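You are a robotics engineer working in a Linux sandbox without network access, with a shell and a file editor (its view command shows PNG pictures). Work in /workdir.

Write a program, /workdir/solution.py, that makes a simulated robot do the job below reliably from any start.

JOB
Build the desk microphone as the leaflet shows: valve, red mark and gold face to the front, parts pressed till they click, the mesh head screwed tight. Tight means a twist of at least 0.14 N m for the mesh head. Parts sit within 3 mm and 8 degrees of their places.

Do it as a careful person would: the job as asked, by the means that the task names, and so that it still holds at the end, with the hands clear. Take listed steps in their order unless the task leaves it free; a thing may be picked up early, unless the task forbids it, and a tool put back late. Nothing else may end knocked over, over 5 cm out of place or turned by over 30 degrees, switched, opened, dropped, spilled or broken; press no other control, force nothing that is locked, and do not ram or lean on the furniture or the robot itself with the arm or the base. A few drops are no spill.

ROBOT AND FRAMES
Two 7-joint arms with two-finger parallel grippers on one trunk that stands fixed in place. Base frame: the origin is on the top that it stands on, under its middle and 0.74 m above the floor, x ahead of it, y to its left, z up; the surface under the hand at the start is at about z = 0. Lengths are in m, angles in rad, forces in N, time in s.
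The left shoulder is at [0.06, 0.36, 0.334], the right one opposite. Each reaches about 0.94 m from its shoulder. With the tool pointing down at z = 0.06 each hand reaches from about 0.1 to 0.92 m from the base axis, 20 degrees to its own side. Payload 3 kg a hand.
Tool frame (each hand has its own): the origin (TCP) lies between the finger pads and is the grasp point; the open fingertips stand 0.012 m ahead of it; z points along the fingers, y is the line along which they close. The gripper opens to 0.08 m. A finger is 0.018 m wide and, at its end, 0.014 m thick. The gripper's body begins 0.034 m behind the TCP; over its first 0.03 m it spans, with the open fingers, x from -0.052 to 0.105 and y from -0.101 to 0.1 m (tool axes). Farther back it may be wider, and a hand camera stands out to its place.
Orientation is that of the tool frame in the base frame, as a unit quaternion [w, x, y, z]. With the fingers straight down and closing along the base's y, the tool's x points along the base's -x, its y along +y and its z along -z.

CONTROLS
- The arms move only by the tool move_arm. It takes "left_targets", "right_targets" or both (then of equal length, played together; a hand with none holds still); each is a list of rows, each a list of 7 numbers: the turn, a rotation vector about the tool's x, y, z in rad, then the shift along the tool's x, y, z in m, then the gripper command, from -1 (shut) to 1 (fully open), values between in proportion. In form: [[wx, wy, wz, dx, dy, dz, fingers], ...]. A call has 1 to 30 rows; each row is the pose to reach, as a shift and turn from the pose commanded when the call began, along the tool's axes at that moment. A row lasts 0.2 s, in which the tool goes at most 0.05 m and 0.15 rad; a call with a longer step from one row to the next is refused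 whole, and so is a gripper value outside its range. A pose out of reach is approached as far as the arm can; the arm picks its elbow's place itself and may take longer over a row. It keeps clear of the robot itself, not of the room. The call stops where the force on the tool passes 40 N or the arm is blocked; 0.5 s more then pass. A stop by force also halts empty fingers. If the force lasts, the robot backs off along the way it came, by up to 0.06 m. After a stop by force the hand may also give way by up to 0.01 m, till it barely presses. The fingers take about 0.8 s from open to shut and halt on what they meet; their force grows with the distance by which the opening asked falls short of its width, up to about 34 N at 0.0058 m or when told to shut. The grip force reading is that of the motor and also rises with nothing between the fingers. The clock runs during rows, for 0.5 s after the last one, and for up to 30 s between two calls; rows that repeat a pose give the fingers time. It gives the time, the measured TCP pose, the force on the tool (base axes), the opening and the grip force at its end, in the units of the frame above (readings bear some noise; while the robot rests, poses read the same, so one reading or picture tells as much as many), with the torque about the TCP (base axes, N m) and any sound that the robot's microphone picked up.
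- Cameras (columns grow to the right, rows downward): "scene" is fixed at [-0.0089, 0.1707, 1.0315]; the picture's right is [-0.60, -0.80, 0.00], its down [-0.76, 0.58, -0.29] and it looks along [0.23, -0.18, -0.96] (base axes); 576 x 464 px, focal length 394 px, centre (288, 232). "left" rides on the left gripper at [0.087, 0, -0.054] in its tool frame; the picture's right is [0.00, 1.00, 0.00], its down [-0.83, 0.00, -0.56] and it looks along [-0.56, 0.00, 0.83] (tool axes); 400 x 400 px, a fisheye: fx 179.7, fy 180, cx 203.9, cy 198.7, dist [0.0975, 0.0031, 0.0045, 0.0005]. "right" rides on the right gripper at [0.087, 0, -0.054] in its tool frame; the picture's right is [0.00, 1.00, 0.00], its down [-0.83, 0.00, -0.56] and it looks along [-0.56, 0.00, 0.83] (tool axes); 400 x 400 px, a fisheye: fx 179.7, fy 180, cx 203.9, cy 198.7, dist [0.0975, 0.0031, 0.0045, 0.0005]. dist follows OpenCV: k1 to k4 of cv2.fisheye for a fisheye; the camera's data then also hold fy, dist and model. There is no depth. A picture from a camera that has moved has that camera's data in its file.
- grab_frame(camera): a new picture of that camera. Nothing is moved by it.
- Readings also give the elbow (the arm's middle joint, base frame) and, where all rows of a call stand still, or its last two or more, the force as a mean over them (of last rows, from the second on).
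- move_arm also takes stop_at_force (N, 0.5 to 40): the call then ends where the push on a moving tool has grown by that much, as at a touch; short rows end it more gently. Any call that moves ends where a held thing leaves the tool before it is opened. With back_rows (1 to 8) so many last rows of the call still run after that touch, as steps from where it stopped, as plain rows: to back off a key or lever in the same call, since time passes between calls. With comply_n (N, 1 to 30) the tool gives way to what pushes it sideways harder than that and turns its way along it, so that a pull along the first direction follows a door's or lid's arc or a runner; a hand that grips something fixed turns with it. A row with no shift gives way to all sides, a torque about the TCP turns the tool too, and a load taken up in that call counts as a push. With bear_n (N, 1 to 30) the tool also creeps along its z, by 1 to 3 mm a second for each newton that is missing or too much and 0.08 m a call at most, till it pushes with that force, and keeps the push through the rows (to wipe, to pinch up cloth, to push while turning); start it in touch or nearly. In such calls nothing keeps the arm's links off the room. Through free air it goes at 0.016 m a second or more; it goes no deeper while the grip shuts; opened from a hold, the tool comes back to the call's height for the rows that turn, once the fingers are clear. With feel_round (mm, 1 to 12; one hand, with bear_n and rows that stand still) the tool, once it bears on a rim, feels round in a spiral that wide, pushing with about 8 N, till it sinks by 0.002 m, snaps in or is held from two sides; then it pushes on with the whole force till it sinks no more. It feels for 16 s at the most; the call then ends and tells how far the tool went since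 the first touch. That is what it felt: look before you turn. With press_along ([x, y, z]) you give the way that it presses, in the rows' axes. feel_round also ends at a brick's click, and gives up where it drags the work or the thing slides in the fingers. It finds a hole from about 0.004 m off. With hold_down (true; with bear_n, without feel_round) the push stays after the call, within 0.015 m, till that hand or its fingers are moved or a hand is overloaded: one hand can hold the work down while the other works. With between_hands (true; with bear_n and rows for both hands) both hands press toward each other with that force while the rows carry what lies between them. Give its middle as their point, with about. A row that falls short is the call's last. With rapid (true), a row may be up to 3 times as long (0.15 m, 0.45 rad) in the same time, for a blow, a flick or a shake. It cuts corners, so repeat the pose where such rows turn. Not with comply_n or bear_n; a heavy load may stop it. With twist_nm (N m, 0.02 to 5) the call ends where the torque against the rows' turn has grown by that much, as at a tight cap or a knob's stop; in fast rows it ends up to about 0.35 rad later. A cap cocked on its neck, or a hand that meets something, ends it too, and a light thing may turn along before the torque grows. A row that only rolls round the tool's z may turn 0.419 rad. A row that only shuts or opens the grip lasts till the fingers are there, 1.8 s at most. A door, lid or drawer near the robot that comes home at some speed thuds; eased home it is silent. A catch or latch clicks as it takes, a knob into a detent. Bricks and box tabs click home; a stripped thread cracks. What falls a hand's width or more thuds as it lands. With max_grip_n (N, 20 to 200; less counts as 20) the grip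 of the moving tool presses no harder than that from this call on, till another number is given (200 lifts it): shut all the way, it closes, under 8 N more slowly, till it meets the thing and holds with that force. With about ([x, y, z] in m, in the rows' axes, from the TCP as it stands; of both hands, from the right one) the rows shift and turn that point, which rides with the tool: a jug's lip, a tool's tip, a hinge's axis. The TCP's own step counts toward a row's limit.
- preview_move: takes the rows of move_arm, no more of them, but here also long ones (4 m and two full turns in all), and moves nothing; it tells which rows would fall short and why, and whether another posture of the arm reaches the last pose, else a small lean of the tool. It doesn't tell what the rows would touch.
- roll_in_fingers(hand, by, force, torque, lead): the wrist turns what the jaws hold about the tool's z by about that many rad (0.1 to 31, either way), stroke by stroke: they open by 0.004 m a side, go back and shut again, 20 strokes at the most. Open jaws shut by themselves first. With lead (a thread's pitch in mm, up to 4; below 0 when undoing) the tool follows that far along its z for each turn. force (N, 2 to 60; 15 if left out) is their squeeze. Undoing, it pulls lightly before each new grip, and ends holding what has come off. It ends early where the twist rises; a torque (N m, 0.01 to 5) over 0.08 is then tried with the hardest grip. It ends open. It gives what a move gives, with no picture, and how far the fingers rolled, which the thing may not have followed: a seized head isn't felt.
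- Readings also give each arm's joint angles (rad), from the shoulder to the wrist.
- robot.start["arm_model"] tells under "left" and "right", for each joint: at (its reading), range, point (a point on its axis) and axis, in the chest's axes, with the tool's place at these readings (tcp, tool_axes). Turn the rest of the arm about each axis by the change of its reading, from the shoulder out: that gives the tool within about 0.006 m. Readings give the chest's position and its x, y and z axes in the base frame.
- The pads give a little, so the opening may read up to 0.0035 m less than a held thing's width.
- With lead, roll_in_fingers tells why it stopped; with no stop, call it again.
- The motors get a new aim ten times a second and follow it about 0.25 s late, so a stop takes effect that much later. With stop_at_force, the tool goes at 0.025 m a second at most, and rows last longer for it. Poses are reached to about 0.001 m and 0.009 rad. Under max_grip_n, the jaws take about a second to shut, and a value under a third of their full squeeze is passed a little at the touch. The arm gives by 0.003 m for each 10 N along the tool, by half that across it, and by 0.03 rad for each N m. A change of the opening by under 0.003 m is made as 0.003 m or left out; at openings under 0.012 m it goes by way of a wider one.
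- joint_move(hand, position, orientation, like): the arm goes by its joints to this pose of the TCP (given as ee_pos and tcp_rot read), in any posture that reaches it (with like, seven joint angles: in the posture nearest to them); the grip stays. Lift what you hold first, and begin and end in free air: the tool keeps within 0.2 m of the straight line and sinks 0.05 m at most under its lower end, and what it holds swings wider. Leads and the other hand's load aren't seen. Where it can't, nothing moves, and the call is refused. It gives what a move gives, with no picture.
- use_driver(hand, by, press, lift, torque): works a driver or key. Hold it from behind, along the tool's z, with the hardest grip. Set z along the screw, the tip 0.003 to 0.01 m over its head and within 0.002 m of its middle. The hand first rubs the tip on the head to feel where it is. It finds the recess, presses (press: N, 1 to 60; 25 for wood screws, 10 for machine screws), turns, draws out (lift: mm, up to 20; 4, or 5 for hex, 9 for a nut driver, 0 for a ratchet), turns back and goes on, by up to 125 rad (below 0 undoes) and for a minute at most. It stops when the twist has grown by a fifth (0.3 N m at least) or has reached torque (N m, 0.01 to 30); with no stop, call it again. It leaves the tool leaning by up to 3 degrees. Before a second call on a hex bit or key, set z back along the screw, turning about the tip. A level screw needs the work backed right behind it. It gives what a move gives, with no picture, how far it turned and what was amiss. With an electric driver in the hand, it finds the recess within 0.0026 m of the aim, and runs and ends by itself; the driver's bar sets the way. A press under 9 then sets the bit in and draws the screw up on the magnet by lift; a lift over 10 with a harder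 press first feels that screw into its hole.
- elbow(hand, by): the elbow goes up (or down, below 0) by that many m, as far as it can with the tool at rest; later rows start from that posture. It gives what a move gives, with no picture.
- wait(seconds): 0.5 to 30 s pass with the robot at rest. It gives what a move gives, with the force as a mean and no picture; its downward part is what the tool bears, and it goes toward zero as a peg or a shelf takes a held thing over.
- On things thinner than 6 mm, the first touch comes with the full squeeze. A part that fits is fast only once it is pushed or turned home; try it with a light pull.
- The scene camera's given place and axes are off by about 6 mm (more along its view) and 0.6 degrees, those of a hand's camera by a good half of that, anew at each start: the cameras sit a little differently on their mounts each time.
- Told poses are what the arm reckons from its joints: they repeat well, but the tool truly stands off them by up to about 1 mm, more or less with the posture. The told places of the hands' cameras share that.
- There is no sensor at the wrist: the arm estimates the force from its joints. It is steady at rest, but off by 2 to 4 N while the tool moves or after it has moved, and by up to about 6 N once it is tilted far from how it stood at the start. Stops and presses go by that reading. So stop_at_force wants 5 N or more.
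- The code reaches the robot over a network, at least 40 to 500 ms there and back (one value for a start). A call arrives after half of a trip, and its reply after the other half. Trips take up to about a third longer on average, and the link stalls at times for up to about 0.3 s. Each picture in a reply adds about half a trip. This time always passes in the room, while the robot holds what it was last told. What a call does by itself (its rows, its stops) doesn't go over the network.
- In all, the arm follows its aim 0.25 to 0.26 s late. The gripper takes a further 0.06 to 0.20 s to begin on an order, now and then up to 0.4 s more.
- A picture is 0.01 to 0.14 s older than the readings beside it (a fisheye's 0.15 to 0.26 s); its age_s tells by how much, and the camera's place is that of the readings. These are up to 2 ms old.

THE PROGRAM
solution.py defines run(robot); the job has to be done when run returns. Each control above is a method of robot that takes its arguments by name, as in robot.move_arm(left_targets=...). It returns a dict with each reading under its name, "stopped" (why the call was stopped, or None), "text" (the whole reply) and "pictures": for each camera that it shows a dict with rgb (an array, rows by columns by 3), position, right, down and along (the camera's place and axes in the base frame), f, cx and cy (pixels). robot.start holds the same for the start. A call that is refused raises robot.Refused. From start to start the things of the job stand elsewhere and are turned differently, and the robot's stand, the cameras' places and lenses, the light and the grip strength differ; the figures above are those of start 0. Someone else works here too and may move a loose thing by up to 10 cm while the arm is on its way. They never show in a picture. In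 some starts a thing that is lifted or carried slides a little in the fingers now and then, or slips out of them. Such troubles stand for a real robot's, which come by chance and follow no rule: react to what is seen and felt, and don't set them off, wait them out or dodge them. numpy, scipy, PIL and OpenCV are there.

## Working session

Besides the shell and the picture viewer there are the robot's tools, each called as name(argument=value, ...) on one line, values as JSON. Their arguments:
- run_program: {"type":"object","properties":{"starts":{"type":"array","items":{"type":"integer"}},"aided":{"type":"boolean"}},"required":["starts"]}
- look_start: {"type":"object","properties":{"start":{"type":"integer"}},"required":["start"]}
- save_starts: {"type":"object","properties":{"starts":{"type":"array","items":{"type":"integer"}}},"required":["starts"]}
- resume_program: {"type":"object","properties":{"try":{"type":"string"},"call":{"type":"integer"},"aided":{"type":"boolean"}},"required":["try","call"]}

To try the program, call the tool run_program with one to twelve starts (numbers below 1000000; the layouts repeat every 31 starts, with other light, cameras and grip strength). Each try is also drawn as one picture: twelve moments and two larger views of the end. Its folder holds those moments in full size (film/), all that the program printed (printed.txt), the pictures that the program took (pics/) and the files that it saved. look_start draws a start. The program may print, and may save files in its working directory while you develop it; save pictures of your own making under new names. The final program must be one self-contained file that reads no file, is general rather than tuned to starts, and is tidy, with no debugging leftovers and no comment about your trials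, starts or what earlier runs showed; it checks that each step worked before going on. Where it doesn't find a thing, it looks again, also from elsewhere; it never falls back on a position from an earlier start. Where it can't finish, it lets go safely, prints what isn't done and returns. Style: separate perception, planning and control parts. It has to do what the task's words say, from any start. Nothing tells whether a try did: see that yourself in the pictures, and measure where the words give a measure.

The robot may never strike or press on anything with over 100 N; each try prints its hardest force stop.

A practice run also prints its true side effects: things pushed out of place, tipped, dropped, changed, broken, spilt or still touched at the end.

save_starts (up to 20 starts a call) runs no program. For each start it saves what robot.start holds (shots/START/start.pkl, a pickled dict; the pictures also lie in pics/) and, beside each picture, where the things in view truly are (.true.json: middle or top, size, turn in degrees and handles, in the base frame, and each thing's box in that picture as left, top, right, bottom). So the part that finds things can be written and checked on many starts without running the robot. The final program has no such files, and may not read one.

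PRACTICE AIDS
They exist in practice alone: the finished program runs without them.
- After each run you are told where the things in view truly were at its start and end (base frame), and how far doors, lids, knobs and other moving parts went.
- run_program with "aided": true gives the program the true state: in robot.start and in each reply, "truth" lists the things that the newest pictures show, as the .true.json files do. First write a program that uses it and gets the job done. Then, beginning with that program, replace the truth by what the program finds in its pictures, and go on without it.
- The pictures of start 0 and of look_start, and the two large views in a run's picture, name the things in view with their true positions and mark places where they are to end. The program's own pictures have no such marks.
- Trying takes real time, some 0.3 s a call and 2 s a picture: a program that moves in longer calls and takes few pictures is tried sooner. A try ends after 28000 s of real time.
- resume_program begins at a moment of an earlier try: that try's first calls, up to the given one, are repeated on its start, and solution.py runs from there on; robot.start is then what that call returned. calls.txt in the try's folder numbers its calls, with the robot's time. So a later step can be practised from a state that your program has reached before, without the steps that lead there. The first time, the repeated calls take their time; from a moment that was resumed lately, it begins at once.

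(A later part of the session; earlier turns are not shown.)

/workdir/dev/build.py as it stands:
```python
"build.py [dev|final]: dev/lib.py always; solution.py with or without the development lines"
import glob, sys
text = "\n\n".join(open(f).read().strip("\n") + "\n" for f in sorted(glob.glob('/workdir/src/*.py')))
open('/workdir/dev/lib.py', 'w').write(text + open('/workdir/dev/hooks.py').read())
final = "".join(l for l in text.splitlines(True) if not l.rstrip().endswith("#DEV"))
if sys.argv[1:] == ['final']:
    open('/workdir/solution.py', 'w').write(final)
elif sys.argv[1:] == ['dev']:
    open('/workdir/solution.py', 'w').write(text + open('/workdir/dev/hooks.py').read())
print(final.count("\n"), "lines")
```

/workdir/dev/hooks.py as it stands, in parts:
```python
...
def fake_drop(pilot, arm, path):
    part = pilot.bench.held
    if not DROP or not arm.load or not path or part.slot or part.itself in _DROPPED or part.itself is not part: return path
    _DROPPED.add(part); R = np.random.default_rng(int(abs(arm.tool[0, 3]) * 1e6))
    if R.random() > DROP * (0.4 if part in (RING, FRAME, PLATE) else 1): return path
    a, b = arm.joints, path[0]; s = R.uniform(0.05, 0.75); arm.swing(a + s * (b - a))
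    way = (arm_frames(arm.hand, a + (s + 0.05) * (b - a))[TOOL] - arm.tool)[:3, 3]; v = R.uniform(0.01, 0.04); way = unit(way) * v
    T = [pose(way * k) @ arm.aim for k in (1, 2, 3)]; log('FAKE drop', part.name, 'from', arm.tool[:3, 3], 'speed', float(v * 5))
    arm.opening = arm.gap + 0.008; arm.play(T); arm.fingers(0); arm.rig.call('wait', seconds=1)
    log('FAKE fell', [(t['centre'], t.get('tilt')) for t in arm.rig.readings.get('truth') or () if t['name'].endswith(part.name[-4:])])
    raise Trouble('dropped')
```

run_program(starts=[118,122,131,132,133,134,135,136], aided=true)

```text
start 118: the program ran to its end; ended at 121 s after 79 calls; force stops 0; side effects: none; picture: runs/064_start118/film.png
truly, at the start (base frame, m): microphone foot middle [0.265, -0.094, 0.025], turned -84.0 degrees; damper ring middle [0.093, -0.064, 0.005], turned -88.0 degrees; green amplifier board middle [0.32, -0.26, 0.036], turned -90.0 degrees; body sleeve middle [0.173, 0.254, 0.035], turned -122.0 degrees; transformer can middle [0.432, -0.089, 0.016], turned -79.0 degrees; microphone frame middle [0.098, -0.224, 0.041], turned -108.0 degrees; glass valve middle [0.315, -0.325, 0.038], turned -90.0 degrees; head plate middle [0.197, -0.348, 0.011], turned -92.0 degrees; gold capsule middle [0.315, -0.38, 0.037], turned -90.0 degrees; mesh head middle [0.114, 0.048, 0.032], turned -95.0 degrees; cream knob middle [0.295, 0.06, 0.009], turned -98.0 degrees; cream knob middle [0.244, 0.19, 0.009], turned -72.0 degrees; pop screen middle [0.315, -0.455, 0.091], turned -90.0 degrees; microphone leaflet middle [0.589, -0.058, 0.133], turned -95.0 degrees
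truly, at the end (base frame, m): microphone foot middle [0.265, -0.094, 0.025], turned -84.0 degrees; damper ring middle [0.136, -0.08, 0.005], turned -85.0 degrees; green amplifier board middle [0.32, -0.26, 0.036], turned -90.0 degrees; body sleeve middle [0.173, 0.254, 0.035], turned -122.0 degrees; transformer can middle [0.432, -0.089, 0.016], turned -79.0 degrees; microphone frame middle [0.098, -0.224, 0.041], turned -108.0 degrees; glass valve middle [0.315, -0.325, 0.038], turned -90.0 degrees; head plate middle [0.197, -0.348, 0.011], turned -92.0 degrees; gold capsule middle [0.315, -0.38, 0.037], turned -90.0 degrees; mesh head middle [0.114, 0.048, 0.032], turned -95.0 degrees; cream knob middle [0.295, 0.06, 0.009], turned -98.0 degrees; cream knob middle [0.244, 0.19, 0.009], turned -72.0 degrees; pop screen middle [0.315, -0.455, 0.091], turned -90.0 degrees; microphone leaflet middle [0.589, -0.058, 0.133], turned -95.0 degrees
ls']), t or 0) + ' '.join(ps(x) if np.shape(x) == (4, 4) else '%.2f' % x if isinstance(x, float) else str(x) for x in a))
                                                                                       ~~~~~~~~^^^
    result = asarray(a).shape
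             ~~~~~~~^^^
ValueError: setting an array element with a sequence. The requested array has an inhomogeneous shape after 2 dimensions. The detected shape was (1, 2) + inhomogeneous part.

start 122: the program ran to its end; ended at 138 s after 79 calls; force stops 0; side effects: none; picture: runs/064_start122/film.png
truly, at the start (base frame, m): microphone foot middle [0.28, -0.053, 0.025], turned -94.0 degrees; damper ring middle [0.106, 0.054, 0.005], turned -82.0 degrees; green amplifier board middle [0.32, -0.21, 0.036], turned -90.0 degrees; body sleeve middle [0.296, 0.316, 0.035], turned -77.0 degrees; transformer can middle [0.317, 0.063, 0.016], turned -76.0 degrees; microphone frame middle [0.158, -0.119, 0.041], turned -100.0 degrees; glass valve middle [0.315, -0.275, 0.038], turned -90.0 degrees; head plate middle [0.108, -0.231, 0.011], turned -110.0 degrees; gold capsule middle [0.315, -0.33, 0.037], turned -90.0 degrees; mesh head middle [0.22, 0.215, 0.032], turned -111.0 degrees; cream knob middle [0.37, 0.081, 0.009], turned -113.0 degrees; cream knob middle [0.293, 0.194, 0.009], turned -99.0 degrees; pop screen middle [0.315, -0.405, 0.091], turned -90.0 degrees; microphone leaflet middle [0.544, -0.095, 0.133], turned -101.0 degrees
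truly, at the end (base frame, m): microphone foot middle [0.28, -0.053, 0.025], turned -94.0 degrees; damper ring middle [0.257, -0.021, 0.034], turned -80.0 degrees; green amplifier board middle [0.32, -0.21, 0.036], turned -90.0 degrees; body sleeve middle [0.296, 0.316, 0.035], turned -77.0 degrees; transformer can middle [0.317, 0.063, 0.016], turned -76.0 degrees; microphone frame middle [0.158, -0.119, 0.041], turned -100.0 degrees; glass valve middle [0.315, -0.275, 0.038], turned -90.0 degrees; head plate middle [0.108, -0.231, 0.011], turned -110.0 degrees; gold capsule middle [0.315, -0.33, 0.037], turned -90.0 degrees; mesh head middle [0.22, 0.215, 0.032], turned -111.0 degrees; cream knob middle [0.37, 0.081, 0.009], turned -113.0 degrees; cream knob middle [0.293, 0.194, 0.009], turned -99.0 degrees; pop screen middle [0.315, -0.405, 0.091], turned -90.0 degrees; microphone leaflet middle [0.544, -0.095, 0.133], turned -101.0 degrees
ls']), t or 0) + ' '.join(ps(x) if np.shape(x) == (4, 4) else '%.2f' % x if isinstance(x, float) else str(x) for x in a))
                                                                                       ~~~~~~~~^^^
    result = asarray(a).shape
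             ~~~~~~~^^^
ValueError: setting an array element with a sequence. The requested array has an inhomogeneous shape after 2 dimensions. The detected shape was (1, 2) + inhomogeneous part.

start 131: the program ran to its end; ended at 169 s after 108 calls; force stops 0; side effects: none; picture: runs/064_start131/film.png
truly, at the start (base frame, m): microphone foot middle [0.276, -0.063, 0.025], turned -93.0 degrees; damper ring middle [0.239, 0.115, 0.005], turned -123.0 degrees; green amplifier board middle [0.32, -0.21, 0.036], turned -90.0 degrees; body sleeve middle [0.135, 0.189, 0.035], turned -70.0 degrees; transformer can middle [0.414, 0.014, 0.016], turned -112.0 degrees; microphone frame middle [0.104, -0.08, 0.041], turned -111.0 degrees; glass valve middle [0.315, -0.275, 0.038], turned -90.0 degrees; head plate middle [0.23, -0.19, 0.011], turned -78.0 degrees; gold capsule middle [0.315, -0.33, 0.037], turned -90.0 degrees; mesh head middle [0.346, 0.086, 0.032], turned -61.0 degrees; cream knob middle [0.265, 0.194, 0.009], turned -79.0 degrees; cream knob middle [0.407, 0.151, 0.009], turned -81.0 degrees; pop screen middle [0.315, -0.405, 0.091], turned -90.0 degrees; microphone leaflet middle [0.576, -0.055, 0.133], turned -83.0 degrees
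truly, at the end (base frame, m): microphone foot middle [0.276, -0.063, 0.025], turned -93.0 degrees; damper ring middle [0.288, -0.065, 0.033], turned -155.0 degrees; green amplifier board middle [0.32, -0.21, 0.036], turned -90.0 degrees; body sleeve middle [0.135, 0.189, 0.035], turned -70.0 degrees; transformer can middle [0.385, -0.007, 0.015], turned -93.0 degrees; microphone frame middle [0.104, -0.08, 0.041], turned -111.0 degrees; glass valve middle [0.315, -0.275, 0.038], turned -90.0 degrees; head plate middle [0.23, -0.19, 0.011], turned -78.0 degrees; gold capsule middle [0.315, -0.33, 0.037], turned -90.0 degrees; mesh head middle [0.346, 0.086, 0.032], turned -61.0 degrees; cream knob middle [0.265, 0.194, 0.009], turned -79.0 degrees; cream knob middle [0.407, 0.151, 0.009], turned -81.0 degrees; pop screen middle [0.315, -0.405, 0.091], turned -90.0 degrees; microphone leaflet middle [0.576, -0.055, 0.133], turned -83.0 degrees
ls']), t or 0) + ' '.join(ps(x) if np.shape(x) == (4, 4) else '%.2f' % x if isinstance(x, float) else str(x) for x in a))
                                                                                       ~~~~~~~~^^^
    result = asarray(a).shape
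             ~~~~~~~^^^
ValueError: setting an array element with a sequence. The requested array has an inhomogeneous shape after 2 dimensions. The detected shape was (1, 2) + inhomogeneous part.

start 132: the program ran to its end; ended at 435 s after 332 calls; force stops 0; side effects: none; picture: runs/064_start132/film.png
truly, at the start (base frame, m): microphone foot middle [0.306, -0.024, 0.025], turned -96.0 degrees; damper ring middle [0.15, 0.031, 0.005], turned -88.0 degrees; green amplifier board middle [0.32, -0.16, 0.036], turned -90.0 degrees; body sleeve middle [0.346, 0.339, 0.035], turned -76.0 degrees; transformer can middle [0.319, 0.102, 0.016], turned -63.0 degrees; microphone frame middle [0.098, -0.083, 0.041], turned -83.0 degrees; glass valve middle [0.315, -0.225, 0.038], turned -90.0 degrees; head plate middle [0.126, -0.238, 0.011], turned -125.0 degrees; gold capsule middle [0.315, -0.28, 0.037], turned -90.0 degrees; mesh head middle [0.205, 0.225, 0.032], turned -109.0 degrees; cream knob middle [0.327, 0.215, 0.009], turned -73.0 degrees; cream knob middle [0.402, 0.279, 0.009], turned -90.0 degrees; pop screen middle [0.315, -0.355, 0.091], turned -90.0 degrees; microphone leaflet middle [0.563, 0.172, 0.133], turned -100.0 degrees
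truly, at the end (base frame, m): microphone foot middle [0.306, -0.024, 0.025], turned -96.0 degrees; green amplifier board middle [0.327, -0.027, 0.089], turned -96.0 degrees; body sleeve middle [0.317, -0.026, 0.091], turned -97.0 degrees; transformer can middle [0.349, 0.026, 0.045], turned -84.0 degrees; microphone frame middle [0.318, -0.026, 0.079], turned -96.0 degrees; head plate middle [0.153, -0.215, 0.011], turned -123.0 degrees; gold capsule middle [0.315, -0.28, 0.037], turned -90.0 degrees; mesh head middle [0.205, 0.225, 0.032], turned -109.0 degrees; cream knob middle [0.327, 0.215, 0.009], turned -73.0 degrees; cream knob middle [0.402, 0.279, 0.009], turned -90.0 degrees; pop screen middle [0.315, -0.355, 0.091], turned -90.0 degrees
ls']), t or 0) + ' '.join(ps(x) if np.shape(x) == (4, 4) else '%.2f' % x if isinstance(x, float) else str(x) for x in a))
                                                                                       ~~~~~~~~^^^
    result = asarray(a).shape
             ~~~~~~~^^^
ValueError: setting an array element with a sequence. The requested array has an inhomogeneous shape after 2 dimensions. The detected shape was (1, 2) + inhomogeneous part.

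start 133: the program ran to its end; ended at 176 s after 115 calls; force stops 0; side effects: none; picture: runs/064_start133/film.png
truly, at the start (base frame, m): microphone foot middle [0.248, -0.082, 0.025], turned -92.0 degrees; damper ring middle [0.221, 0.07, 0.005], turned -89.0 degrees; green amplifier board middle [0.32, -0.21, 0.036], turned -90.0 degrees; body sleeve middle [0.332, 0.309, 0.035], turned -115.0 degrees; transformer can middle [0.285, 0.079, 0.016], turned -106.0 degrees; microphone frame middle [0.128, -0.164, 0.041], turned -103.0 degrees; glass valve middle [0.315, -0.275, 0.038], turned -90.0 degrees; head plate middle [0.252, -0.234, 0.011], turned -62.0 degrees; gold capsule middle [0.315, -0.33, 0.037], turned -90.0 degrees; mesh head middle [0.144, 0.108, 0.032], turned -118.0 degrees; cream knob middle [0.297, 0.129, 0.009], turned -79.0 degrees; cream knob middle [0.243, 0.221, 0.009], turned -117.0 degrees; pop screen middle [0.315, -0.405, 0.091], turned -90.0 degrees; microphone leaflet middle [0.563, 0.107, 0.133], turned -86.0 degrees
truly, at the end (base frame, m): microphone foot middle [0.248, -0.082, 0.025], turned -92.0 degrees; damper ring middle [0.26, -0.082, 0.033], turned -77.0 degrees; green amplifier board middle [0.32, -0.21, 0.036], turned -90.0 degrees; body sleeve middle [0.332, 0.309, 0.035], turned -115.0 degrees; transformer can middle [0.288, 0.028, 0.015], turned 178.0 degrees; microphone frame middle [0.128, -0.164, 0.041], turned -103.0 degrees; glass valve middle [0.315, -0.275, 0.038], turned -90.0 degrees; head plate middle [0.252, -0.234, 0.011], turned -62.0 degrees; gold capsule middle [0.315, -0.33, 0.037], turned -90.0 degrees; mesh head middle [0.144, 0.108, 0.032], turned -118.0 degrees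; cream knob middle [0.297, 0.129, 0.009], turned -79.0 degrees; cream knob middle [0.243, 0.221, 0.009], turned -117.0 degrees; pop screen middle [0.315, -0.405, 0.091], turned -90.0 degrees; microphone leaflet middle [0.563, 0.107, 0.133], turned -86.0 degrees
ls']), t or 0) + ' '.join(ps(x) if np.shape(x) == (4, 4) else '%.2f' % x if isinstance(x, float) else str(x) for x in a))
                                                                                       ~~~~~~~~^^^
    result = asarray(a).shape
             ~~~~~~~^^^
ValueError: setting an array element with a sequence. The requested array has an inhomogeneous shape after 2 dimensions. The detected shape was (1, 2) + inhomogeneous part.

start 134: the program ran to its end; ended at 213 s after 145 calls; force stops 0; side effects: none; picture: runs/064_start134/film.png
truly, at the start (base frame, m): microphone foot middle [0.297, -0.06, 0.025], turned -105.0 degrees; damper ring middle [0.122, 0.039, 0.005], turned -118.0 degrees; green amplifier board middle [0.32, -0.21, 0.036], turned -90.0 degrees; body sleeve middle [0.137, 0.142, 0.035], turned -86.0 degrees; transformer can middle [0.386, 0.083, 0.016], turned -96.0 degrees; microphone frame middle [0.19, -0.214, 0.041], turned -88.0 degrees; glass valve middle [0.315, -0.275, 0.038], turned -90.0 degrees; head plate middle [0.206, -0.296, 0.011], turned -87.0 degrees; gold capsule middle [0.315, -0.33, 0.037], turned -90.0 degrees; mesh head middle [0.234, 0.216, 0.032], turned -104.0 degrees; cream knob middle [0.408, 0.129, 0.009], turned -83.0 degrees; cream knob middle [0.332, 0.241, 0.009], turned -61.0 degrees; pop screen middle [0.315, -0.405, 0.091], turned -90.0 degrees; microphone leaflet middle [0.571, -0.024, 0.133], turned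 -84.0 degrees
truly, at the end (base frame, m): microphone foot middle [0.297, -0.06, 0.025], turned -105.0 degrees; damper ring middle [0.309, -0.063, 0.033], turned 150.0 degrees; green amplifier board middle [0.32, -0.21, 0.036], turned -90.0 degrees; body sleeve middle [0.137, 0.142, 0.035], turned -86.0 degrees; transformer can middle [0.371, 0.045, 0.016], turned -102.0 degrees; microphone frame middle [0.19, -0.214, 0.041], turned -88.0 degrees; glass valve middle [0.315, -0.275, 0.038], turned -90.0 degrees; head plate middle [0.206, -0.296, 0.011], turned -87.0 degrees; gold capsule middle [0.315, -0.33, 0.037], turned -90.0 degrees; mesh head middle [0.234, 0.216, 0.032], turned -104.0 degrees; cream knob middle [0.408, 0.129, 0.009], turned -83.0 degrees; cream knob middle [0.332, 0.241, 0.009], turned -61.0 degrees; pop screen middle [0.315, -0.405, 0.091], turned -90.0 degrees; microphone leaflet middle [0.571, -0.024, 0.133], turned -84.0 degrees
Trying again: the damper ring has slid in the fingers.
ls']), t or 0) + ' '.join(ps(x) if np.shape(x) == (4, 4) else '%.2f' % x if isinstance(x, float) else str(x) for x in a))
                                                                                       ~~~~~~~~^^^
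    result = asarray(a).shape
             ~~~~~~~^^^
ValueError: setting an array element with a sequence. The requested array has an inhomogeneous shape after 2 dimensions. The detected shape was (1, 2) + inhomogeneous part.

start 135: the program ran to its end; ended at 486 s after 325 calls; force stops 0; side effects: none; picture: runs/064_start135/film.png
truly, at the start (base frame, m): microphone foot middle [0.263, -0.068, 0.025], turned -99.0 degrees; damper ring middle [0.132, 0.043, 0.005], turned -106.0 degrees; green amplifier board middle [0.32, -0.21, 0.036], turned -90.0 degrees; body sleeve middle [0.191, 0.297, 0.035], turned -92.0 degrees; transformer can middle [0.315, 0.104, 0.016], turned -101.0 degrees; microphone frame middle [0.241, -0.208, 0.041], turned -113.0 degrees; glass valve middle [0.315, -0.275, 0.038], turned -90.0 degrees; head plate middle [0.121, -0.225, 0.011], turned -122.0 degrees; gold capsule middle [0.315, -0.33, 0.037], turned -90.0 degrees; mesh head middle [0.211, 0.195, 0.032], turned -102.0 degrees; cream knob middle [0.218, 0.067, 0.009], turned -114.0 degrees; cream knob middle [0.297, 0.213, 0.009], turned -109.0 degrees; pop screen middle [0.315, -0.405, 0.091], turned -90.0 degrees; microphone leaflet middle [0.517, 0.046, 0.133], turned -76.0 degrees
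truly, at the end (base frame, m): microphone foot middle [0.263, -0.068, 0.025], turned -99.0 degrees; damper ring middle [0.275, -0.07, 0.033], turned -145.0 degrees; green amplifier board middle [0.285, -0.072, 0.089], turned -99.0 degrees; body sleeve middle [0.276, -0.07, 0.091], turned -42.0 degrees; transformer can middle [0.309, -0.021, 0.045], turned -111.0 degrees; microphone frame middle [0.275, -0.07, 0.079], turned -99.0 degrees; glass valve middle [0.263, -0.068, 0.085], turned 111.0 degrees; head plate middle [0.131, -0.23, 0.011], turned -125.0 degrees; gold capsule middle [0.315, -0.33, 0.037], turned -90.0 degrees; mesh head middle [0.211, 0.195, 0.032], turned -102.0 degrees; cream knob middle [0.218, 0.067, 0.009], turned -114.0 degrees; cream knob middle [0.297, 0.213, 0.009], turned -109.0 degrees; pop screen middle [0.315, -0.405, 0.091], turned -90.0 degrees
ls']), t or 0) + ' '.join(ps(x) if np.shape(x) == (4, 4) else '%.2f' % x if isinstance(x, float) else str(x) for x in a))
                                                                                       ~~~~~~~~^^^
    result = asarray(a).shape
             ~~~~~~~^^^
ValueError: setting an array element with a sequence. The requested array has an inhomogeneous shape after 2 dimensions. The detected shape was (1, 2) + inhomogeneous part.

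start 136: the program ran to its end; ended at 226 s after 156 calls; force stops 0; side effects: none; picture: runs/064_start136/film.png
truly, at the start (base frame, m): microphone foot middle [0.301, -0.067, 0.025], turned -102.0 degrees; damper ring middle [0.15, 0.082, 0.005], turned -89.0 degrees; green amplifier board middle [0.32, -0.21, 0.036], turned -90.0 degrees; body sleeve middle [0.325, 0.308, 0.035], turned -54.0 degrees; transformer can middle [0.183, -0.01, 0.016], turned -58.0 degrees; microphone frame middle [0.208, -0.219, 0.041], turned -68.0 degrees; glass valve middle [0.315, -0.275, 0.038], turned -90.0 degrees; head plate middle [0.227, -0.344, 0.011], turned -109.0 degrees; gold capsule middle [0.315, -0.33, 0.037], turned -90.0 degrees; mesh head middle [0.2, 0.172, 0.032], turned -71.0 degrees; cream knob middle [0.306, 0.134, 0.009], turned -89.0 degrees; cream knob middle [0.304, 0.226, 0.009], turned -114.0 degrees; pop screen middle [0.315, -0.405, 0.091], turned -90.0 degrees; microphone leaflet middle [0.535, -0.115, 0.133], turned -89.0 degrees
truly, at the end (base frame, m): microphone foot middle [0.347, -0.015, 0.025], turned -104.0 degrees; damper ring middle [0.358, -0.018, 0.033], turned -133.0 degrees; green amplifier board middle [0.32, -0.21, 0.036], turned -90.0 degrees; transformer can middle [0.238, -0.022, 0.016], turned -43.0 degrees; microphone frame middle [0.208, -0.219, 0.041], turned -68.0 degrees; glass valve middle [0.315, -0.275, 0.038], turned -90.0 degrees; head plate middle [0.227, -0.344, 0.011], turned -109.0 degrees; gold capsule middle [0.315, -0.33, 0.037], turned -90.0 degrees; mesh head middle [0.2, 0.172, 0.032], turned -71.0 degrees; cream knob middle [0.306, 0.134, 0.009], turned -89.0 degrees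; cream knob middle [0.304, 0.226, 0.009], turned -114.0 degrees; pop screen middle [0.315, -0.405, 0.091], turned -90.0 degrees; microphone leaflet middle [0.535, -0.115, 0.133], turned -89.0 degrees
Trying again: the right camera's views of the foot do not agree.
ls']), t or 0) + ' '.join(ps(x) if np.shape(x) == (4, 4) else '%.2f' % x if isinstance(x, float) else str(x) for x in a))
                                                                                       ~~~~~~~~^^^
    result = asarray(a).shape
             ~~~~~~~^^^
ValueError: setting an array element with a sequence. The requested array has an inhomogeneous shape after 2 dimensions. The detected shape was (1, 2) + inhomogeneous part.
```

```bash
cd /workdir; sed -i "s/log('FAKE fell', \[(t\['centre'\], t.get('tilt')) for t in arm.rig.readings.get('truth') or () if t\['name'\].endswith(part.name\[-4:\])\])/log('FAKE fell', str([(t['centre'], t.get('tilt')) for t in arm.rig.readings.get('truth') or () if t['name'].endswith(part.name[-4:])]))/" dev/hooks.py; grep -c "str(\[(t" dev/hooks.py; dev/L 064_start134 150 | grep -A14 "fit the damper" | head -40; dev/L 064_start136 150 | head -32;  dev/L 064_start122 130 | head -32
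```

```text
1
 63 0 ----- fit the damper ring
 63 0 plan damper ring right cost 3.88 pitch 20 [0.9 0.2 0.5 2.5 0.1 0.8 -2.7] slack 5
 67 0 check damper ring [121.5 39.3 0.] [0. 0. 0.] 0.92 90
 71 0 check damper ring [121.1 38.7 0.] [0. 0. 0.] 0.85 134
 71 0 at grip [0.4 0.4 -0.4] [-0.1 -0.1 0.3]
 72 117 gripped gap 45.5 38.60 [0.5, 1.0, 0.1]
 78 0 TRUE SLIDE [-0.3 0.8 0.3] tilt 0
 78 0 held [-0.9 -0.1 0.5] [0. 0.2 -0.] 0.71 slid [-0.5 -0.6 -0.3] [-0.2 0.2 -0.] 0.81
 81 0 TRUE SLIDE [1.4 -0.3 3.8] tilt 3
 81 0 held [1.2 -0.1 0.6] [0. -0.4 -0.] 0.45 slid [-1.3 -1.4 -2.8] [2.7 -2.8 0.] 0.64
 81 0 check foot [296.8 -60.4 0.] [0. 0. -14.8] 0.88 158
 84 0 TRUE SLIDE [1.5 -0.1 2.8] tilt 4
 84 0 held [1.6 0.2 0.5] [0. -0.3 -0.] 0.32 slid [-0.9 -1. -2.6] [2.8 -2.8 0.] 0.64
 85 133 TROUBLE the damper ring has slid in the fingers
 89 0 TRUE SLIDE [1.1 0.4 2.9] tilt 0
 0 0 ----- find the parts
 6 0 landmarks [304.3 -72.6 0.] [0. 0. -11.7] 0.91 [319.5 -309.1 0.] [0. 0. -0.] 0.85 0.41 [537. -116. 0.] [0. 0. 0.]
 23 0 calibrated left [-3.1 0.6 5.6] [-0.2 0.2 0.2] foot [301.2 -67.6 0.] [0. 0. -12.4] 0.74 5
 41 0 calibrated right [-0.1 -3.2 9.6] [-0.1 0.1 -0.1] foot [294.8 -75. 0.] [0. 0. -14.5] 0.15 5
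 41 0 TROUBLE the right camera's views of the foot do not agree
 47 0 landmarks [344.1 -14.4 0.] [0. 0. -14.7] 0.86 [319.1 -309.3 0.] [0. 0. -0.] 0.86 0.39 [537. -119. 0.] [0. 0. 0.]
 64 0 calibrated left [-3.6 0.5 5.4] [-0.2 0.5 -0.1] foot [346.9 -14.8 0.] [0. 0. -13.8] 0.88 5
 82 0 calibrated right [5.1 -1.8 -2.1] [0.2 -0.3 0.5] foot [347. -14.8 0.] [0. 0. -14.1] 0.91 5
 88 0 rack [315.4 -305.7 0.] [0. 0. -0.] [315.4 -305.5 0.] [0. 0. -0.3] 0.74
 88 0 redness 1.52
 88 0 redness 1.52
 88 0 search damper ring [150.5 81.9 0.] [0. 0. 0.] 0.94 0.70 1
 88 0 search transformer can [183.3 -9.9 0.] [0. 0. 0.] 0.89 0.74 3
 88 0 search frame [208.5 -218.6 0.] [0. 0. 22.3] 0.88 0.54 0
 88 0 search left knob [306.5 226.8 0.] [0. 0. 0.] 0.85 0.55 1
 88 0 search head plate [227.6 -343.7 0.] [0. 0. -18.7] 0.75 0.73 1
 88 0 search right knob [307.7 133.9 0.] [0. 0. 0.] 0.83 0.56 4
 88 0 search mesh head [204. 168.5 0.] [0. 0. 0.] 0.63 0.52 0
 88 0 search body sleeve [325.7 309.4 0.] [0. 0. 0.] 0.67 0.42 0
100 0 search frame [208.3 -219.2 0.] [0. 0. 22.] 0.83 0.59 1
100 0 search mesh head [201.5 173.3 0.] [0. 0. 0.1] 0.79 0.55 1
100 0 search body sleeve [326.1 308.5 0.] [0. 0. 0.1] 0.71 0.46 1
100 0 ----- fit the damper ring
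100 0 plan damper ring right cost 3.69 pitch -20 [1.2 0.3 0.2 2.3 -0.2 0.9 -0.1] slack 5
104 0 check damper ring [150.5 81.9 0.] [0. 0. 0.] 0.92 71
108 0 check damper ring [150. 82.2 0.] [0. 0. 0.] 0.94 123
108 0 at grip [0.5 -0.3 -0.3] [0.1 -0.2 0.]
109 167 gripped gap 46.6 35.20 [0.8, 0.7, 0.6]
115 0 TRUE SLIDE [-0.2 0.2 -0.2] tilt 0
115 0 held [-1.2 0.1 0.7] [0. -0.1 0.] 0.80 slid [0.1 1.8 -2.4] [3.2 -0. 0.] 0.93
118 0 TRUE SLIDE [-0.7 0.1 0.1] tilt 0
118 0 held [-1.2 0. 0.5] [-0. 0.1 -0.] 0.78 slid [0. 0.6 -0.7] [1.1 0. 0.] 0.87
 0 0 ----- find the parts
 6 0 landmarks [274.2 -50.8 0.] [0. 0. -4.5] 0.85 [310. -305.9 0.] [0. 0. -0.] 0.70 0.35 [543. -98. 0.] [0.
 23 0 calibrated left [-2.6 -4.6 0.6] [-0.5 0.2 0.7] foot [281.3 -52.5 0.] [0. 0. -4.7] 0.88 5
 41 0 calibrated right [-2.3 1.4 5.8] [-0.5 0.2 0.] foot [280.5 -53.3 0.] [0. 0. -4.5] 0.88 5
 47 0 rack [315.7 -304.9 0.] [0. 0. -0.] [316.4 -305. 0.] [0. 0. -0.4] 0.80
 47 0 redness 0.99
 47 0 redness 0.99
 47 0 search damper ring [107.5 54.4 0.] [0. 0. 0.] 0.95 0.69 2
 47 0 search transformer can [318.4 62.8 0.] [0. 0. -0.] 0.92 0.71 4
 47 0 search frame [159.8 -118.4 0.] [0. 0. -9.9] 0.79 0.58 3
 47 0 search left knob [371.9 80.7 0.] [0. 0. 0.] 0.77 0.56 4
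 47 0 search head plate [109.2 -232.3 0.] [0. 0. -20.3] 0.70 0.67 1
 47 0 search mesh head [222. 216.1 0.] [0. 0. 0.] 0.76 0.43 0
 47 0 search body sleeve [297.5 316. 0.] [0. 0. 0.] 0.73 0.39 0
 47 0 search right knob [294.3 195.6 0.] [0. 0. 0.] 0.57 0.60 1
 59 0 search mesh head [221.3 214.1 0.] [0. 0. 0.1] 0.68 0.50 3
 59 0 search right knob [294.2 193.4 0.] [0. 0. 0.] 0.55 0.60 3
 59 0 search body sleeve [295.8 316.4 0.] [0. 0. -0.] 0.50 0.40 3
 59 0 ----- fit the damper ring
 59 0 plan damper ring right cost 3.87 pitch 20 [1. 0.2 0.4 2.4 0. 0.8 -2.8] slack 5
 63 0 check damper ring [106.8 53.2 0.] [0. 0. 0.] 0.86 94
 67 0 check damper ring [106.5 52.5 0.] [0. 0. 0.] 0.88 140
 67 0 at grip [0.8 1. -0.7] [0.3 0. 0.1]
 69 124 gripped gap 46.2 44.60 [0.2, -0.6, 0.1]
 75 0 TRUE SLIDE [0.1 0.3 -0.] tilt 1
 75 0 held [-0.6 0.1 0.5] [0. 0.2 -0.] 0.75 slid [-0.2 -0.3 -0.1] [-0.1 0.1 -0.] 0.76
 76 134 FAKE drop damper ring from [0.247 -0.013 0.093] speed 0.11
 79 138 Traceback (most recent call last):
 result = a.shape
 ^^^^^^^
AttributeError: 'list' object has no attribute 'shape'
```

```bash
cd /workdir; sed -i 's/(0.4 if part in (RING, FRAME, PLATE) else 1)/(0.2 if part in (RING, FRAME, PLATE) else 1)/' dev/hooks.py; python dev/build.py dev; echo "DROP = 0.5" >> solution.py; python -c "import solution"
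```

```text
2292 lines
```

run_program(starts=[118,122,131,132,133,134,135,136], aided=true)

```text
start 118: the program ran to its end; ended at 1998 s after 1073 calls; force stops 0; side effects: none; picture: runs/065_start118/film.png
truly, at the start (base frame, m): microphone foot middle [0.265, -0.094, 0.025], turned -84.0 degrees; damper ring middle [0.093, -0.064, 0.005], turned -88.0 degrees; green amplifier board middle [0.32, -0.26, 0.036], turned -90.0 degrees; body sleeve middle [0.173, 0.254, 0.035], turned -122.0 degrees; transformer can middle [0.432, -0.089, 0.016], turned -79.0 degrees; microphone frame middle [0.098, -0.224, 0.041], turned -108.0 degrees; glass valve middle [0.315, -0.325, 0.038], turned -90.0 degrees; head plate middle [0.197, -0.348, 0.011], turned -92.0 degrees; gold capsule middle [0.315, -0.38, 0.037], turned -90.0 degrees; mesh head middle [0.114, 0.048, 0.032], turned -95.0 degrees; cream knob middle [0.295, 0.06, 0.009], turned -98.0 degrees; cream knob middle [0.244, 0.19, 0.009], turned -72.0 degrees; pop screen middle [0.315, -0.455, 0.091], turned -90.0 degrees; microphone leaflet middle [0.589, -0.058, 0.133], turned -95.0 degrees
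truly, at the end (base frame, m): microphone foot middle [0.265, -0.094, 0.025], turned -84.0 degrees; damper ring middle [0.277, -0.093, 0.033], turned -69.0 degrees; body sleeve middle [0.277, -0.092, 0.091], turned -41.0 degrees; transformer can middle [0.297, -0.036, 0.045], turned -52.0 degrees; microphone frame middle [0.277, -0.093, 0.079], turned -84.0 degrees; head plate middle [0.277, -0.093, 0.131], turned -86.0 degrees; gold capsule middle [0.277, -0.093, 0.158], turned -84.0 degrees; mesh head middle [0.282, 0.068, 0.032], turned 6.0 degrees; cream knob middle [0.32, 0.069, 0.009], turned -90.0 degrees; cream knob middle [0.244, 0.19, 0.009], turned -72.0 degrees; pop screen middle [0.315, -0.455, 0.091], turned -90.0 degrees
Trying again: the damper ring slipped out of the fingers.
Trying again: the transformer can slipped out of the fingers.
Trying again: dropped.
Trying again: dropped.
Trying again: not to be seen: mesh head.
Trying again: the fingers missed the fallen mesh head.
Trying again: no longer in its place: mesh head.
Trying again: not to be seen: mesh head.
Trying again: not to be seen: mesh head.
Trying again: not to be seen: mesh head.
Stopped: not to be seen: mesh head. Not done: fit the mesh head, screw the mesh head tight, fit the left knob, fit the right knob, fit the pop screen.

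start 122: the program ran to its end; ended at 1852 s after 1394 calls; force stops 0; side effects: none; picture: runs/065_start122/film.png
truly, at the start (base frame, m): microphone foot middle [0.28, -0.053, 0.025], turned -94.0 degrees; damper ring middle [0.106, 0.054, 0.005], turned -82.0 degrees; green amplifier board middle [0.32, -0.21, 0.036], turned -90.0 degrees; body sleeve middle [0.296, 0.316, 0.035], turned -77.0 degrees; transformer can middle [0.317, 0.063, 0.016], turned -76.0 degrees; microphone frame middle [0.158, -0.119, 0.041], turned -100.0 degrees; glass valve middle [0.315, -0.275, 0.038], turned -90.0 degrees; head plate middle [0.108, -0.231, 0.011], turned -110.0 degrees; gold capsule middle [0.315, -0.33, 0.037], turned -90.0 degrees; mesh head middle [0.22, 0.215, 0.032], turned -111.0 degrees; cream knob middle [0.37, 0.081, 0.009], turned -113.0 degrees; cream knob middle [0.293, 0.194, 0.009], turned -99.0 degrees; pop screen middle [0.315, -0.405, 0.091], turned -90.0 degrees; microphone leaflet middle [0.544, -0.095, 0.133], turned -101.0 degrees
truly, at the end (base frame, m): microphone foot middle [0.278, -0.053, 0.025], turned -94.0 degrees; damper ring middle [0.291, -0.053, 0.033], turned -86.0 degrees; body sleeve middle [0.29, -0.054, 0.091], turned -173.0 degrees; transformer can middle [0.32, -0.002, 0.045], turned -81.0 degrees; microphone frame middle [0.29, -0.054, 0.079], turned -94.0 degrees; head plate middle [0.29, -0.054, 0.131], turned -95.0 degrees; mesh head middle [0.29, -0.054, 0.167], turned -127.0 degrees; cream knob middle [0.242, 0.004, 0.039], turned -102.0 degrees; cream knob middle [0.235, -0.104, 0.039], turned -132.0 degrees; pop screen middle [0.137, -0.079, 0.007], turned 16.0 degrees
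Trying again: dropped.
Trying again: the pop screen does not go in.
Trying again: the pop screen does not go in.
Trying again: the pop screen does not go in.
Trying again: the pop screen does not click.
Trying again: the pop screen does not click.
Trying again: the pop screen does not click.
Trying again: the pop screen does not click.
Stopped: not to be seen: pop screen. Not done: fit the pop screen.

start 131: the program ran to its end; ended at 764 s after 367 calls; force stops 0; side effects: none; picture: runs/065_start131/film.png
truly, at the start (base frame, m): microphone foot middle [0.276, -0.063, 0.025], turned -93.0 degrees; damper ring middle [0.239, 0.115, 0.005], turned -123.0 degrees; green amplifier board middle [0.32, -0.21, 0.036], turned -90.0 degrees; body sleeve middle [0.135, 0.189, 0.035], turned -70.0 degrees; transformer can middle [0.414, 0.014, 0.016], turned -112.0 degrees; microphone frame middle [0.104, -0.08, 0.041], turned -111.0 degrees; glass valve middle [0.315, -0.275, 0.038], turned -90.0 degrees; head plate middle [0.23, -0.19, 0.011], turned -78.0 degrees; gold capsule middle [0.315, -0.33, 0.037], turned -90.0 degrees; mesh head middle [0.346, 0.086, 0.032], turned -61.0 degrees; cream knob middle [0.265, 0.194, 0.009], turned -79.0 degrees; cream knob middle [0.407, 0.151, 0.009], turned -81.0 degrees; pop screen middle [0.315, -0.405, 0.091], turned -90.0 degrees; microphone leaflet middle [0.576, -0.055, 0.133], turned -83.0 degrees
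truly, at the end (base frame, m): microphone foot middle [0.276, -0.063, 0.025], turned -93.0 degrees; damper ring middle [0.289, -0.064, 0.033], turned -96.0 degrees; green amplifier board middle [0.32, -0.21, 0.036], turned -90.0 degrees; body sleeve middle [0.135, 0.189, 0.035], turned -70.0 degrees; transformer can middle [0.362, -0.027, 0.015], turned -175.0 degrees; microphone frame middle [0.104, -0.08, 0.041], turned -111.0 degrees; glass valve middle [0.315, -0.275, 0.038], turned -90.0 degrees; head plate middle [0.23, -0.19, 0.011], turned -78.0 degrees; gold capsule middle [0.315, -0.33, 0.037], turned -90.0 degrees; mesh head middle [0.346, 0.086, 0.032], turned -61.0 degrees; cream knob middle [0.265, 0.194, 0.009], turned -79.0 degrees; cream knob middle [0.407, 0.151, 0.009], turned -81.0 degrees; pop screen middle [0.315, -0.405, 0.091], turned -90.0 degrees
Trying again: dropped.
Trying again: dropped.
Trying again: no longer in its place: transformer can.
Trying again: neither hand can get at the fallen transformer can.
Trying again: neither hand can get at the transformer can.
Trying again: not to be seen: transformer can.
Trying again: neither hand can get at the fallen transformer can.
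Trying again: neither hand can get at the transformer can.
Stopped: neither hand can get at the transformer can. Not done: fit the transformer can, fit the frame, fit the green board, fit the glass valve, fit the body sleeve, fit the head plate, fit the gold capsule, fit the mesh head, screw the mesh head tight, fit the left knob, fit the right knob, fit the pop screen.

start 132: the program ran to its end; ended at 1046 s after 750 calls; force stops 3, the hardest at 46 N; side effects: none; picture: runs/065_start132/film.png
truly, at the start (base frame, m): microphone foot middle [0.306, -0.024, 0.025], turned -96.0 degrees; damper ring middle [0.15, 0.031, 0.005], turned -88.0 degrees; green amplifier board middle [0.32, -0.16, 0.036], turned -90.0 degrees; body sleeve middle [0.346, 0.339, 0.035], turned -76.0 degrees; transformer can middle [0.319, 0.102, 0.016], turned -63.0 degrees; microphone frame middle [0.098, -0.083, 0.041], turned -83.0 degrees; glass valve middle [0.315, -0.225, 0.038], turned -90.0 degrees; head plate middle [0.126, -0.238, 0.011], turned -125.0 degrees; gold capsule middle [0.315, -0.28, 0.037], turned -90.0 degrees; mesh head middle [0.205, 0.225, 0.032], turned -109.0 degrees; cream knob middle [0.327, 0.215, 0.009], turned -73.0 degrees; cream knob middle [0.402, 0.279, 0.009], turned -90.0 degrees; pop screen middle [0.315, -0.355, 0.091], turned -90.0 degrees; microphone leaflet middle [0.563, 0.172, 0.133], turned -100.0 degrees
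truly, at the end (base frame, m): microphone foot middle [0.193, -0.171, 0.067], turned 90.0 degrees; damper ring middle [0.205, -0.177, 0.062], turned 91.0 degrees; green amplifier board middle [0.214, -0.232, 0.031], turned 92.0 degrees; body sleeve middle [0.194, -0.291, 0.027], turned -110.0 degrees; transformer can middle [0.231, -0.215, 0.104], turned -158.0 degrees; microphone frame middle [0.205, -0.217, 0.04], turned 91.0 degrees; glass valve middle [0.169, -0.165, 0.01], turned 20.0 degrees; head plate middle [0.124, -0.054, 0.027], turned -88.0 degrees; gold capsule middle [0.315, -0.28, 0.037], turned -90.0 degrees; mesh head middle [0.205, 0.225, 0.032], turned -109.0 degrees; cream knob middle [0.327, 0.215, 0.009], turned -73.0 degrees; cream knob middle [0.402, 0.279, 0.009], turned -90.0 degrees; pop screen middle [0.315, -0.355, 0.091], turned -90.0 degrees
Trying again: dropped.
Trying again: not to be seen: transformer can.
Trying again: the left arm did not get through: the robot refused the move.
Trying again: the fallen transformer can has to be taken another way.
Trying again: no longer in its place: transformer can.
Trying again: dropped.
Trying again: the head plate does not click.
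Trying again: the head plate has slid in the fingers.
Trying again: the head plate does not click.
Trying again: the head plate has slid in the fingers.
Trying again: the left arm did not get through: the force on the tool passed its limit at 40 N (the readings are from after the stop).
Trying again: no longer in its place: head plate.
Trying again: not to be seen: head plate.
Stopped: not to be seen: head plate. Not done: fit the head plate, fit the gold capsule, fit the mesh head, screw the mesh head tight, fit the left knob, fit the right knob, fit the pop screen.

start 133: the program ran to its end; ended at 1472 s after 1077 calls; force stops 0; side effects: none; picture: runs/065_start133/film.png
truly, at the start (base frame, m): microphone foot middle [0.248, -0.082, 0.025], turned -92.0 degrees; damper ring middle [0.221, 0.07, 0.005], turned -89.0 degrees; green amplifier board middle [0.32, -0.21, 0.036], turned -90.0 degrees; body sleeve middle [0.332, 0.309, 0.035], turned -115.0 degrees; transformer can middle [0.285, 0.079, 0.016], turned -106.0 degrees; microphone frame middle [0.128, -0.164, 0.041], turned -103.0 degrees; glass valve middle [0.315, -0.275, 0.038], turned -90.0 degrees; head plate middle [0.252, -0.234, 0.011], turned -62.0 degrees; gold capsule middle [0.315, -0.33, 0.037], turned -90.0 degrees; mesh head middle [0.144, 0.108, 0.032], turned -118.0 degrees; cream knob middle [0.297, 0.129, 0.009], turned -79.0 degrees; cream knob middle [0.243, 0.221, 0.009], turned -117.0 degrees; pop screen middle [0.315, -0.405, 0.091], turned -90.0 degrees; microphone leaflet middle [0.563, 0.107, 0.133], turned -86.0 degrees
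truly, at the end (base frame, m): microphone foot middle [0.247, -0.082, 0.025], turned -92.0 degrees; damper ring middle [0.259, -0.083, 0.033], turned -47.0 degrees; body sleeve middle [0.259, -0.083, 0.091], turned -168.0 degrees; transformer can middle [0.287, -0.029, 0.045], turned 89.0 degrees; microphone frame middle [0.259, -0.082, 0.079], turned -92.0 degrees; head plate middle [0.259, -0.082, 0.131], turned -92.0 degrees; mesh head middle [0.259, -0.082, 0.167], turned -130.0 degrees; cream knob middle [0.209, -0.027, 0.039], turned -137.0 degrees; cream knob middle [0.206, -0.135, 0.039], turned 150.0 degrees; pop screen middle [0.2, -0.081, 0.115], turned -92.0 degrees
Trying again: no longer in its place: transformer can.
Trying again: dropped.
Trying again: dropped.
Trying again: dropped.
Trying again: dropped.
The microphone is built.

start 134: the program ran to its end; ended at 1300 s after 631 calls; force stops 0; side effects: none; picture: runs/065_start134/film.png
truly, at the start (base frame, m): microphone foot middle [0.297, -0.06, 0.025], turned -105.0 degrees; damper ring middle [0.122, 0.039, 0.005], turned -118.0 degrees; green amplifier board middle [0.32, -0.21, 0.036], turned -90.0 degrees; body sleeve middle [0.137, 0.142, 0.035], turned -86.0 degrees; transformer can middle [0.386, 0.083, 0.016], turned -96.0 degrees; microphone frame middle [0.19, -0.214, 0.041], turned -88.0 degrees; glass valve middle [0.315, -0.275, 0.038], turned -90.0 degrees; head plate middle [0.206, -0.296, 0.011], turned -87.0 degrees; gold capsule middle [0.315, -0.33, 0.037], turned -90.0 degrees; mesh head middle [0.234, 0.216, 0.032], turned -104.0 degrees; cream knob middle [0.408, 0.129, 0.009], turned -83.0 degrees; cream knob middle [0.332, 0.241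, 0.009], turned -61.0 degrees; pop screen middle [0.315, -0.405, 0.091], turned -90.0 degrees; microphone leaflet middle [0.571, -0.024, 0.133], turned -84.0 degrees
truly, at the end (base frame, m): microphone foot middle [0.297, -0.06, 0.025], turned -105.0 degrees; damper ring middle [0.309, -0.063, 0.033], turned -133.0 degrees; green amplifier board middle [0.32, -0.21, 0.036], turned -90.0 degrees; body sleeve middle [0.137, 0.142, 0.035], turned -86.0 degrees; transformer can middle [0.399, 0.006, 0.015], turned -129.0 degrees; microphone frame middle [0.19, -0.214, 0.041], turned -88.0 degrees; glass valve middle [0.315, -0.275, 0.038], turned -90.0 degrees; head plate middle [0.206, -0.296, 0.011], turned -87.0 degrees; gold capsule middle [0.315, -0.33, 0.037], turned -90.0 degrees; mesh head middle [0.234, 0.216, 0.032], turned -104.0 degrees; cream knob middle [0.408, 0.129, 0.009], turned -83.0 degrees; cream knob middle [0.332, 0.241, 0.009], turned -61.0 degrees; pop screen middle [0.315, -0.405, 0.091], turned -90.0 degrees
Trying again: dropped.
Trying again: the transformer can slipped out of the fingers.
Trying again: not to be seen: transformer can.
Trying again: neither hand can get at the fallen transformer can.
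Trying again: not to be seen: transformer can.
Trying again: not to be seen: transformer can.
Trying again: not to be seen: transformer can.
Stopped: not to be seen: transformer can. Not done: fit the transformer can, fit the frame, fit the green board, fit the glass valve, fit the body sleeve, fit the head plate, fit the gold capsule, fit the mesh head, screw the mesh head tight, fit the left knob, fit the right knob, fit the pop screen.

start 135: the program ran to its end; ended at 1296 s after 907 calls; force stops 0; side effects: none; picture: runs/065_start135/film.png
truly, at the start (base frame, m): microphone foot middle [0.263, -0.068, 0.025], turned -99.0 degrees; damper ring middle [0.132, 0.043, 0.005], turned -106.0 degrees; green amplifier board middle [0.32, -0.21, 0.036], turned -90.0 degrees; body sleeve middle [0.191, 0.297, 0.035], turned -92.0 degrees; transformer can middle [0.315, 0.104, 0.016], turned -101.0 degrees; microphone frame middle [0.241, -0.208, 0.041], turned -113.0 degrees; glass valve middle [0.315, -0.275, 0.038], turned -90.0 degrees; head plate middle [0.121, -0.225, 0.011], turned -122.0 degrees; gold capsule middle [0.315, -0.33, 0.037], turned -90.0 degrees; mesh head middle [0.211, 0.195, 0.032], turned -102.0 degrees; cream knob middle [0.218, 0.067, 0.009], turned -114.0 degrees; cream knob middle [0.297, 0.213, 0.009], turned -109.0 degrees; pop screen middle [0.315, -0.405, 0.091], turned -90.0 degrees; microphone leaflet middle [0.517, 0.046, 0.133], turned -76.0 degrees
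truly, at the end (base frame, m): microphone foot middle [0.263, -0.069, 0.025], turned -99.0 degrees; damper ring middle [0.275, -0.07, 0.033], turned -165.0 degrees; body sleeve middle [0.275, -0.07, 0.091], turned -27.0 degrees; transformer can middle [0.309, -0.021, 0.045], turned -111.0 degrees; microphone frame middle [0.275, -0.07, 0.079], turned -99.0 degrees; head plate middle [0.275, -0.07, 0.131], turned -97.0 degrees; mesh head middle [0.275, -0.07, 0.167], turned -98.0 degrees; cream knob middle [0.232, -0.009, 0.039], turned -127.0 degrees; cream knob middle [0.215, -0.116, 0.039], turned 167.0 degrees; pop screen middle [0.217, -0.061, 0.115], turned -99.0 degrees
Trying again: no longer in its place: damper ring.
Trying again: dropped.
Trying again: dropped.
The microphone is built.

start 136: the program ran to its end; ended at 2312 s after 1493 calls; force stops 0; side effects: none; picture: runs/065_start136/film.png
truly, at the start (base frame, m): microphone foot middle [0.301, -0.067, 0.025], turned -102.0 degrees; damper ring middle [0.15, 0.082, 0.005], turned -89.0 degrees; green amplifier board middle [0.32, -0.21, 0.036], turned -90.0 degrees; body sleeve middle [0.325, 0.308, 0.035], turned -54.0 degrees; transformer can middle [0.183, -0.01, 0.016], turned -58.0 degrees; microphone frame middle [0.208, -0.219, 0.041], turned -68.0 degrees; glass valve middle [0.315, -0.275, 0.038], turned -90.0 degrees; head plate middle [0.227, -0.344, 0.011], turned -109.0 degrees; gold capsule middle [0.315, -0.33, 0.037], turned -90.0 degrees; mesh head middle [0.2, 0.172, 0.032], turned -71.0 degrees; cream knob middle [0.306, 0.134, 0.009], turned -89.0 degrees; cream knob middle [0.304, 0.226, 0.009], turned -114.0 degrees; pop screen middle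 [0.315, -0.405, 0.091], turned -90.0 degrees; microphone leaflet middle [0.535, -0.115, 0.133], turned -89.0 degrees
truly, at the end (base frame, m): microphone foot middle [0.296, -0.082, 0.025], turned -105.0 degrees; damper ring middle [0.307, -0.085, 0.033], turned -119.0 degrees; body sleeve middle [0.307, -0.086, 0.091], turned -125.0 degrees; transformer can middle [0.346, -0.04, 0.045], turned -74.0 degrees; microphone frame middle [0.307, -0.085, 0.079], turned -105.0 degrees; head plate middle [0.307, -0.087, 0.131], turned -107.0 degrees; mesh head middle [0.307, -0.087, 0.167], turned -101.0 degrees; cream knob middle [0.271, -0.019, 0.039], turned -91.0 degrees; cream knob middle [0.173, 0.482, 0.011], turned 94.0 degrees; pop screen middle [0.315, -0.405, 0.091], turned -90.0 degrees
Trying again: no longer in its place: body sleeve.
Trying again: dropped.
Trying again: not to be seen: right knob.
Trying again: not to be seen: body sleeve.
Trying again: dropped.
Trying again: dropped.
Trying again: neither hand can get at the fallen left knob.
Trying again: not to be seen: left knob.
Trying again: no longer in its place: foot.
Trying again: neither hand can get at the fallen right knob.
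Trying again: neither hand can get at the right knob.
Trying again: not to be seen: right knob.
Trying again: neither hand can get at the right knob.
Trying again: neither hand can get at the right knob.
Trying again: neither hand can get at the right knob.
Trying again: neither hand can get at the right knob.
Stopped: neither hand can get at the right knob. Not done: fit the right knob, fit the pop screen.
```

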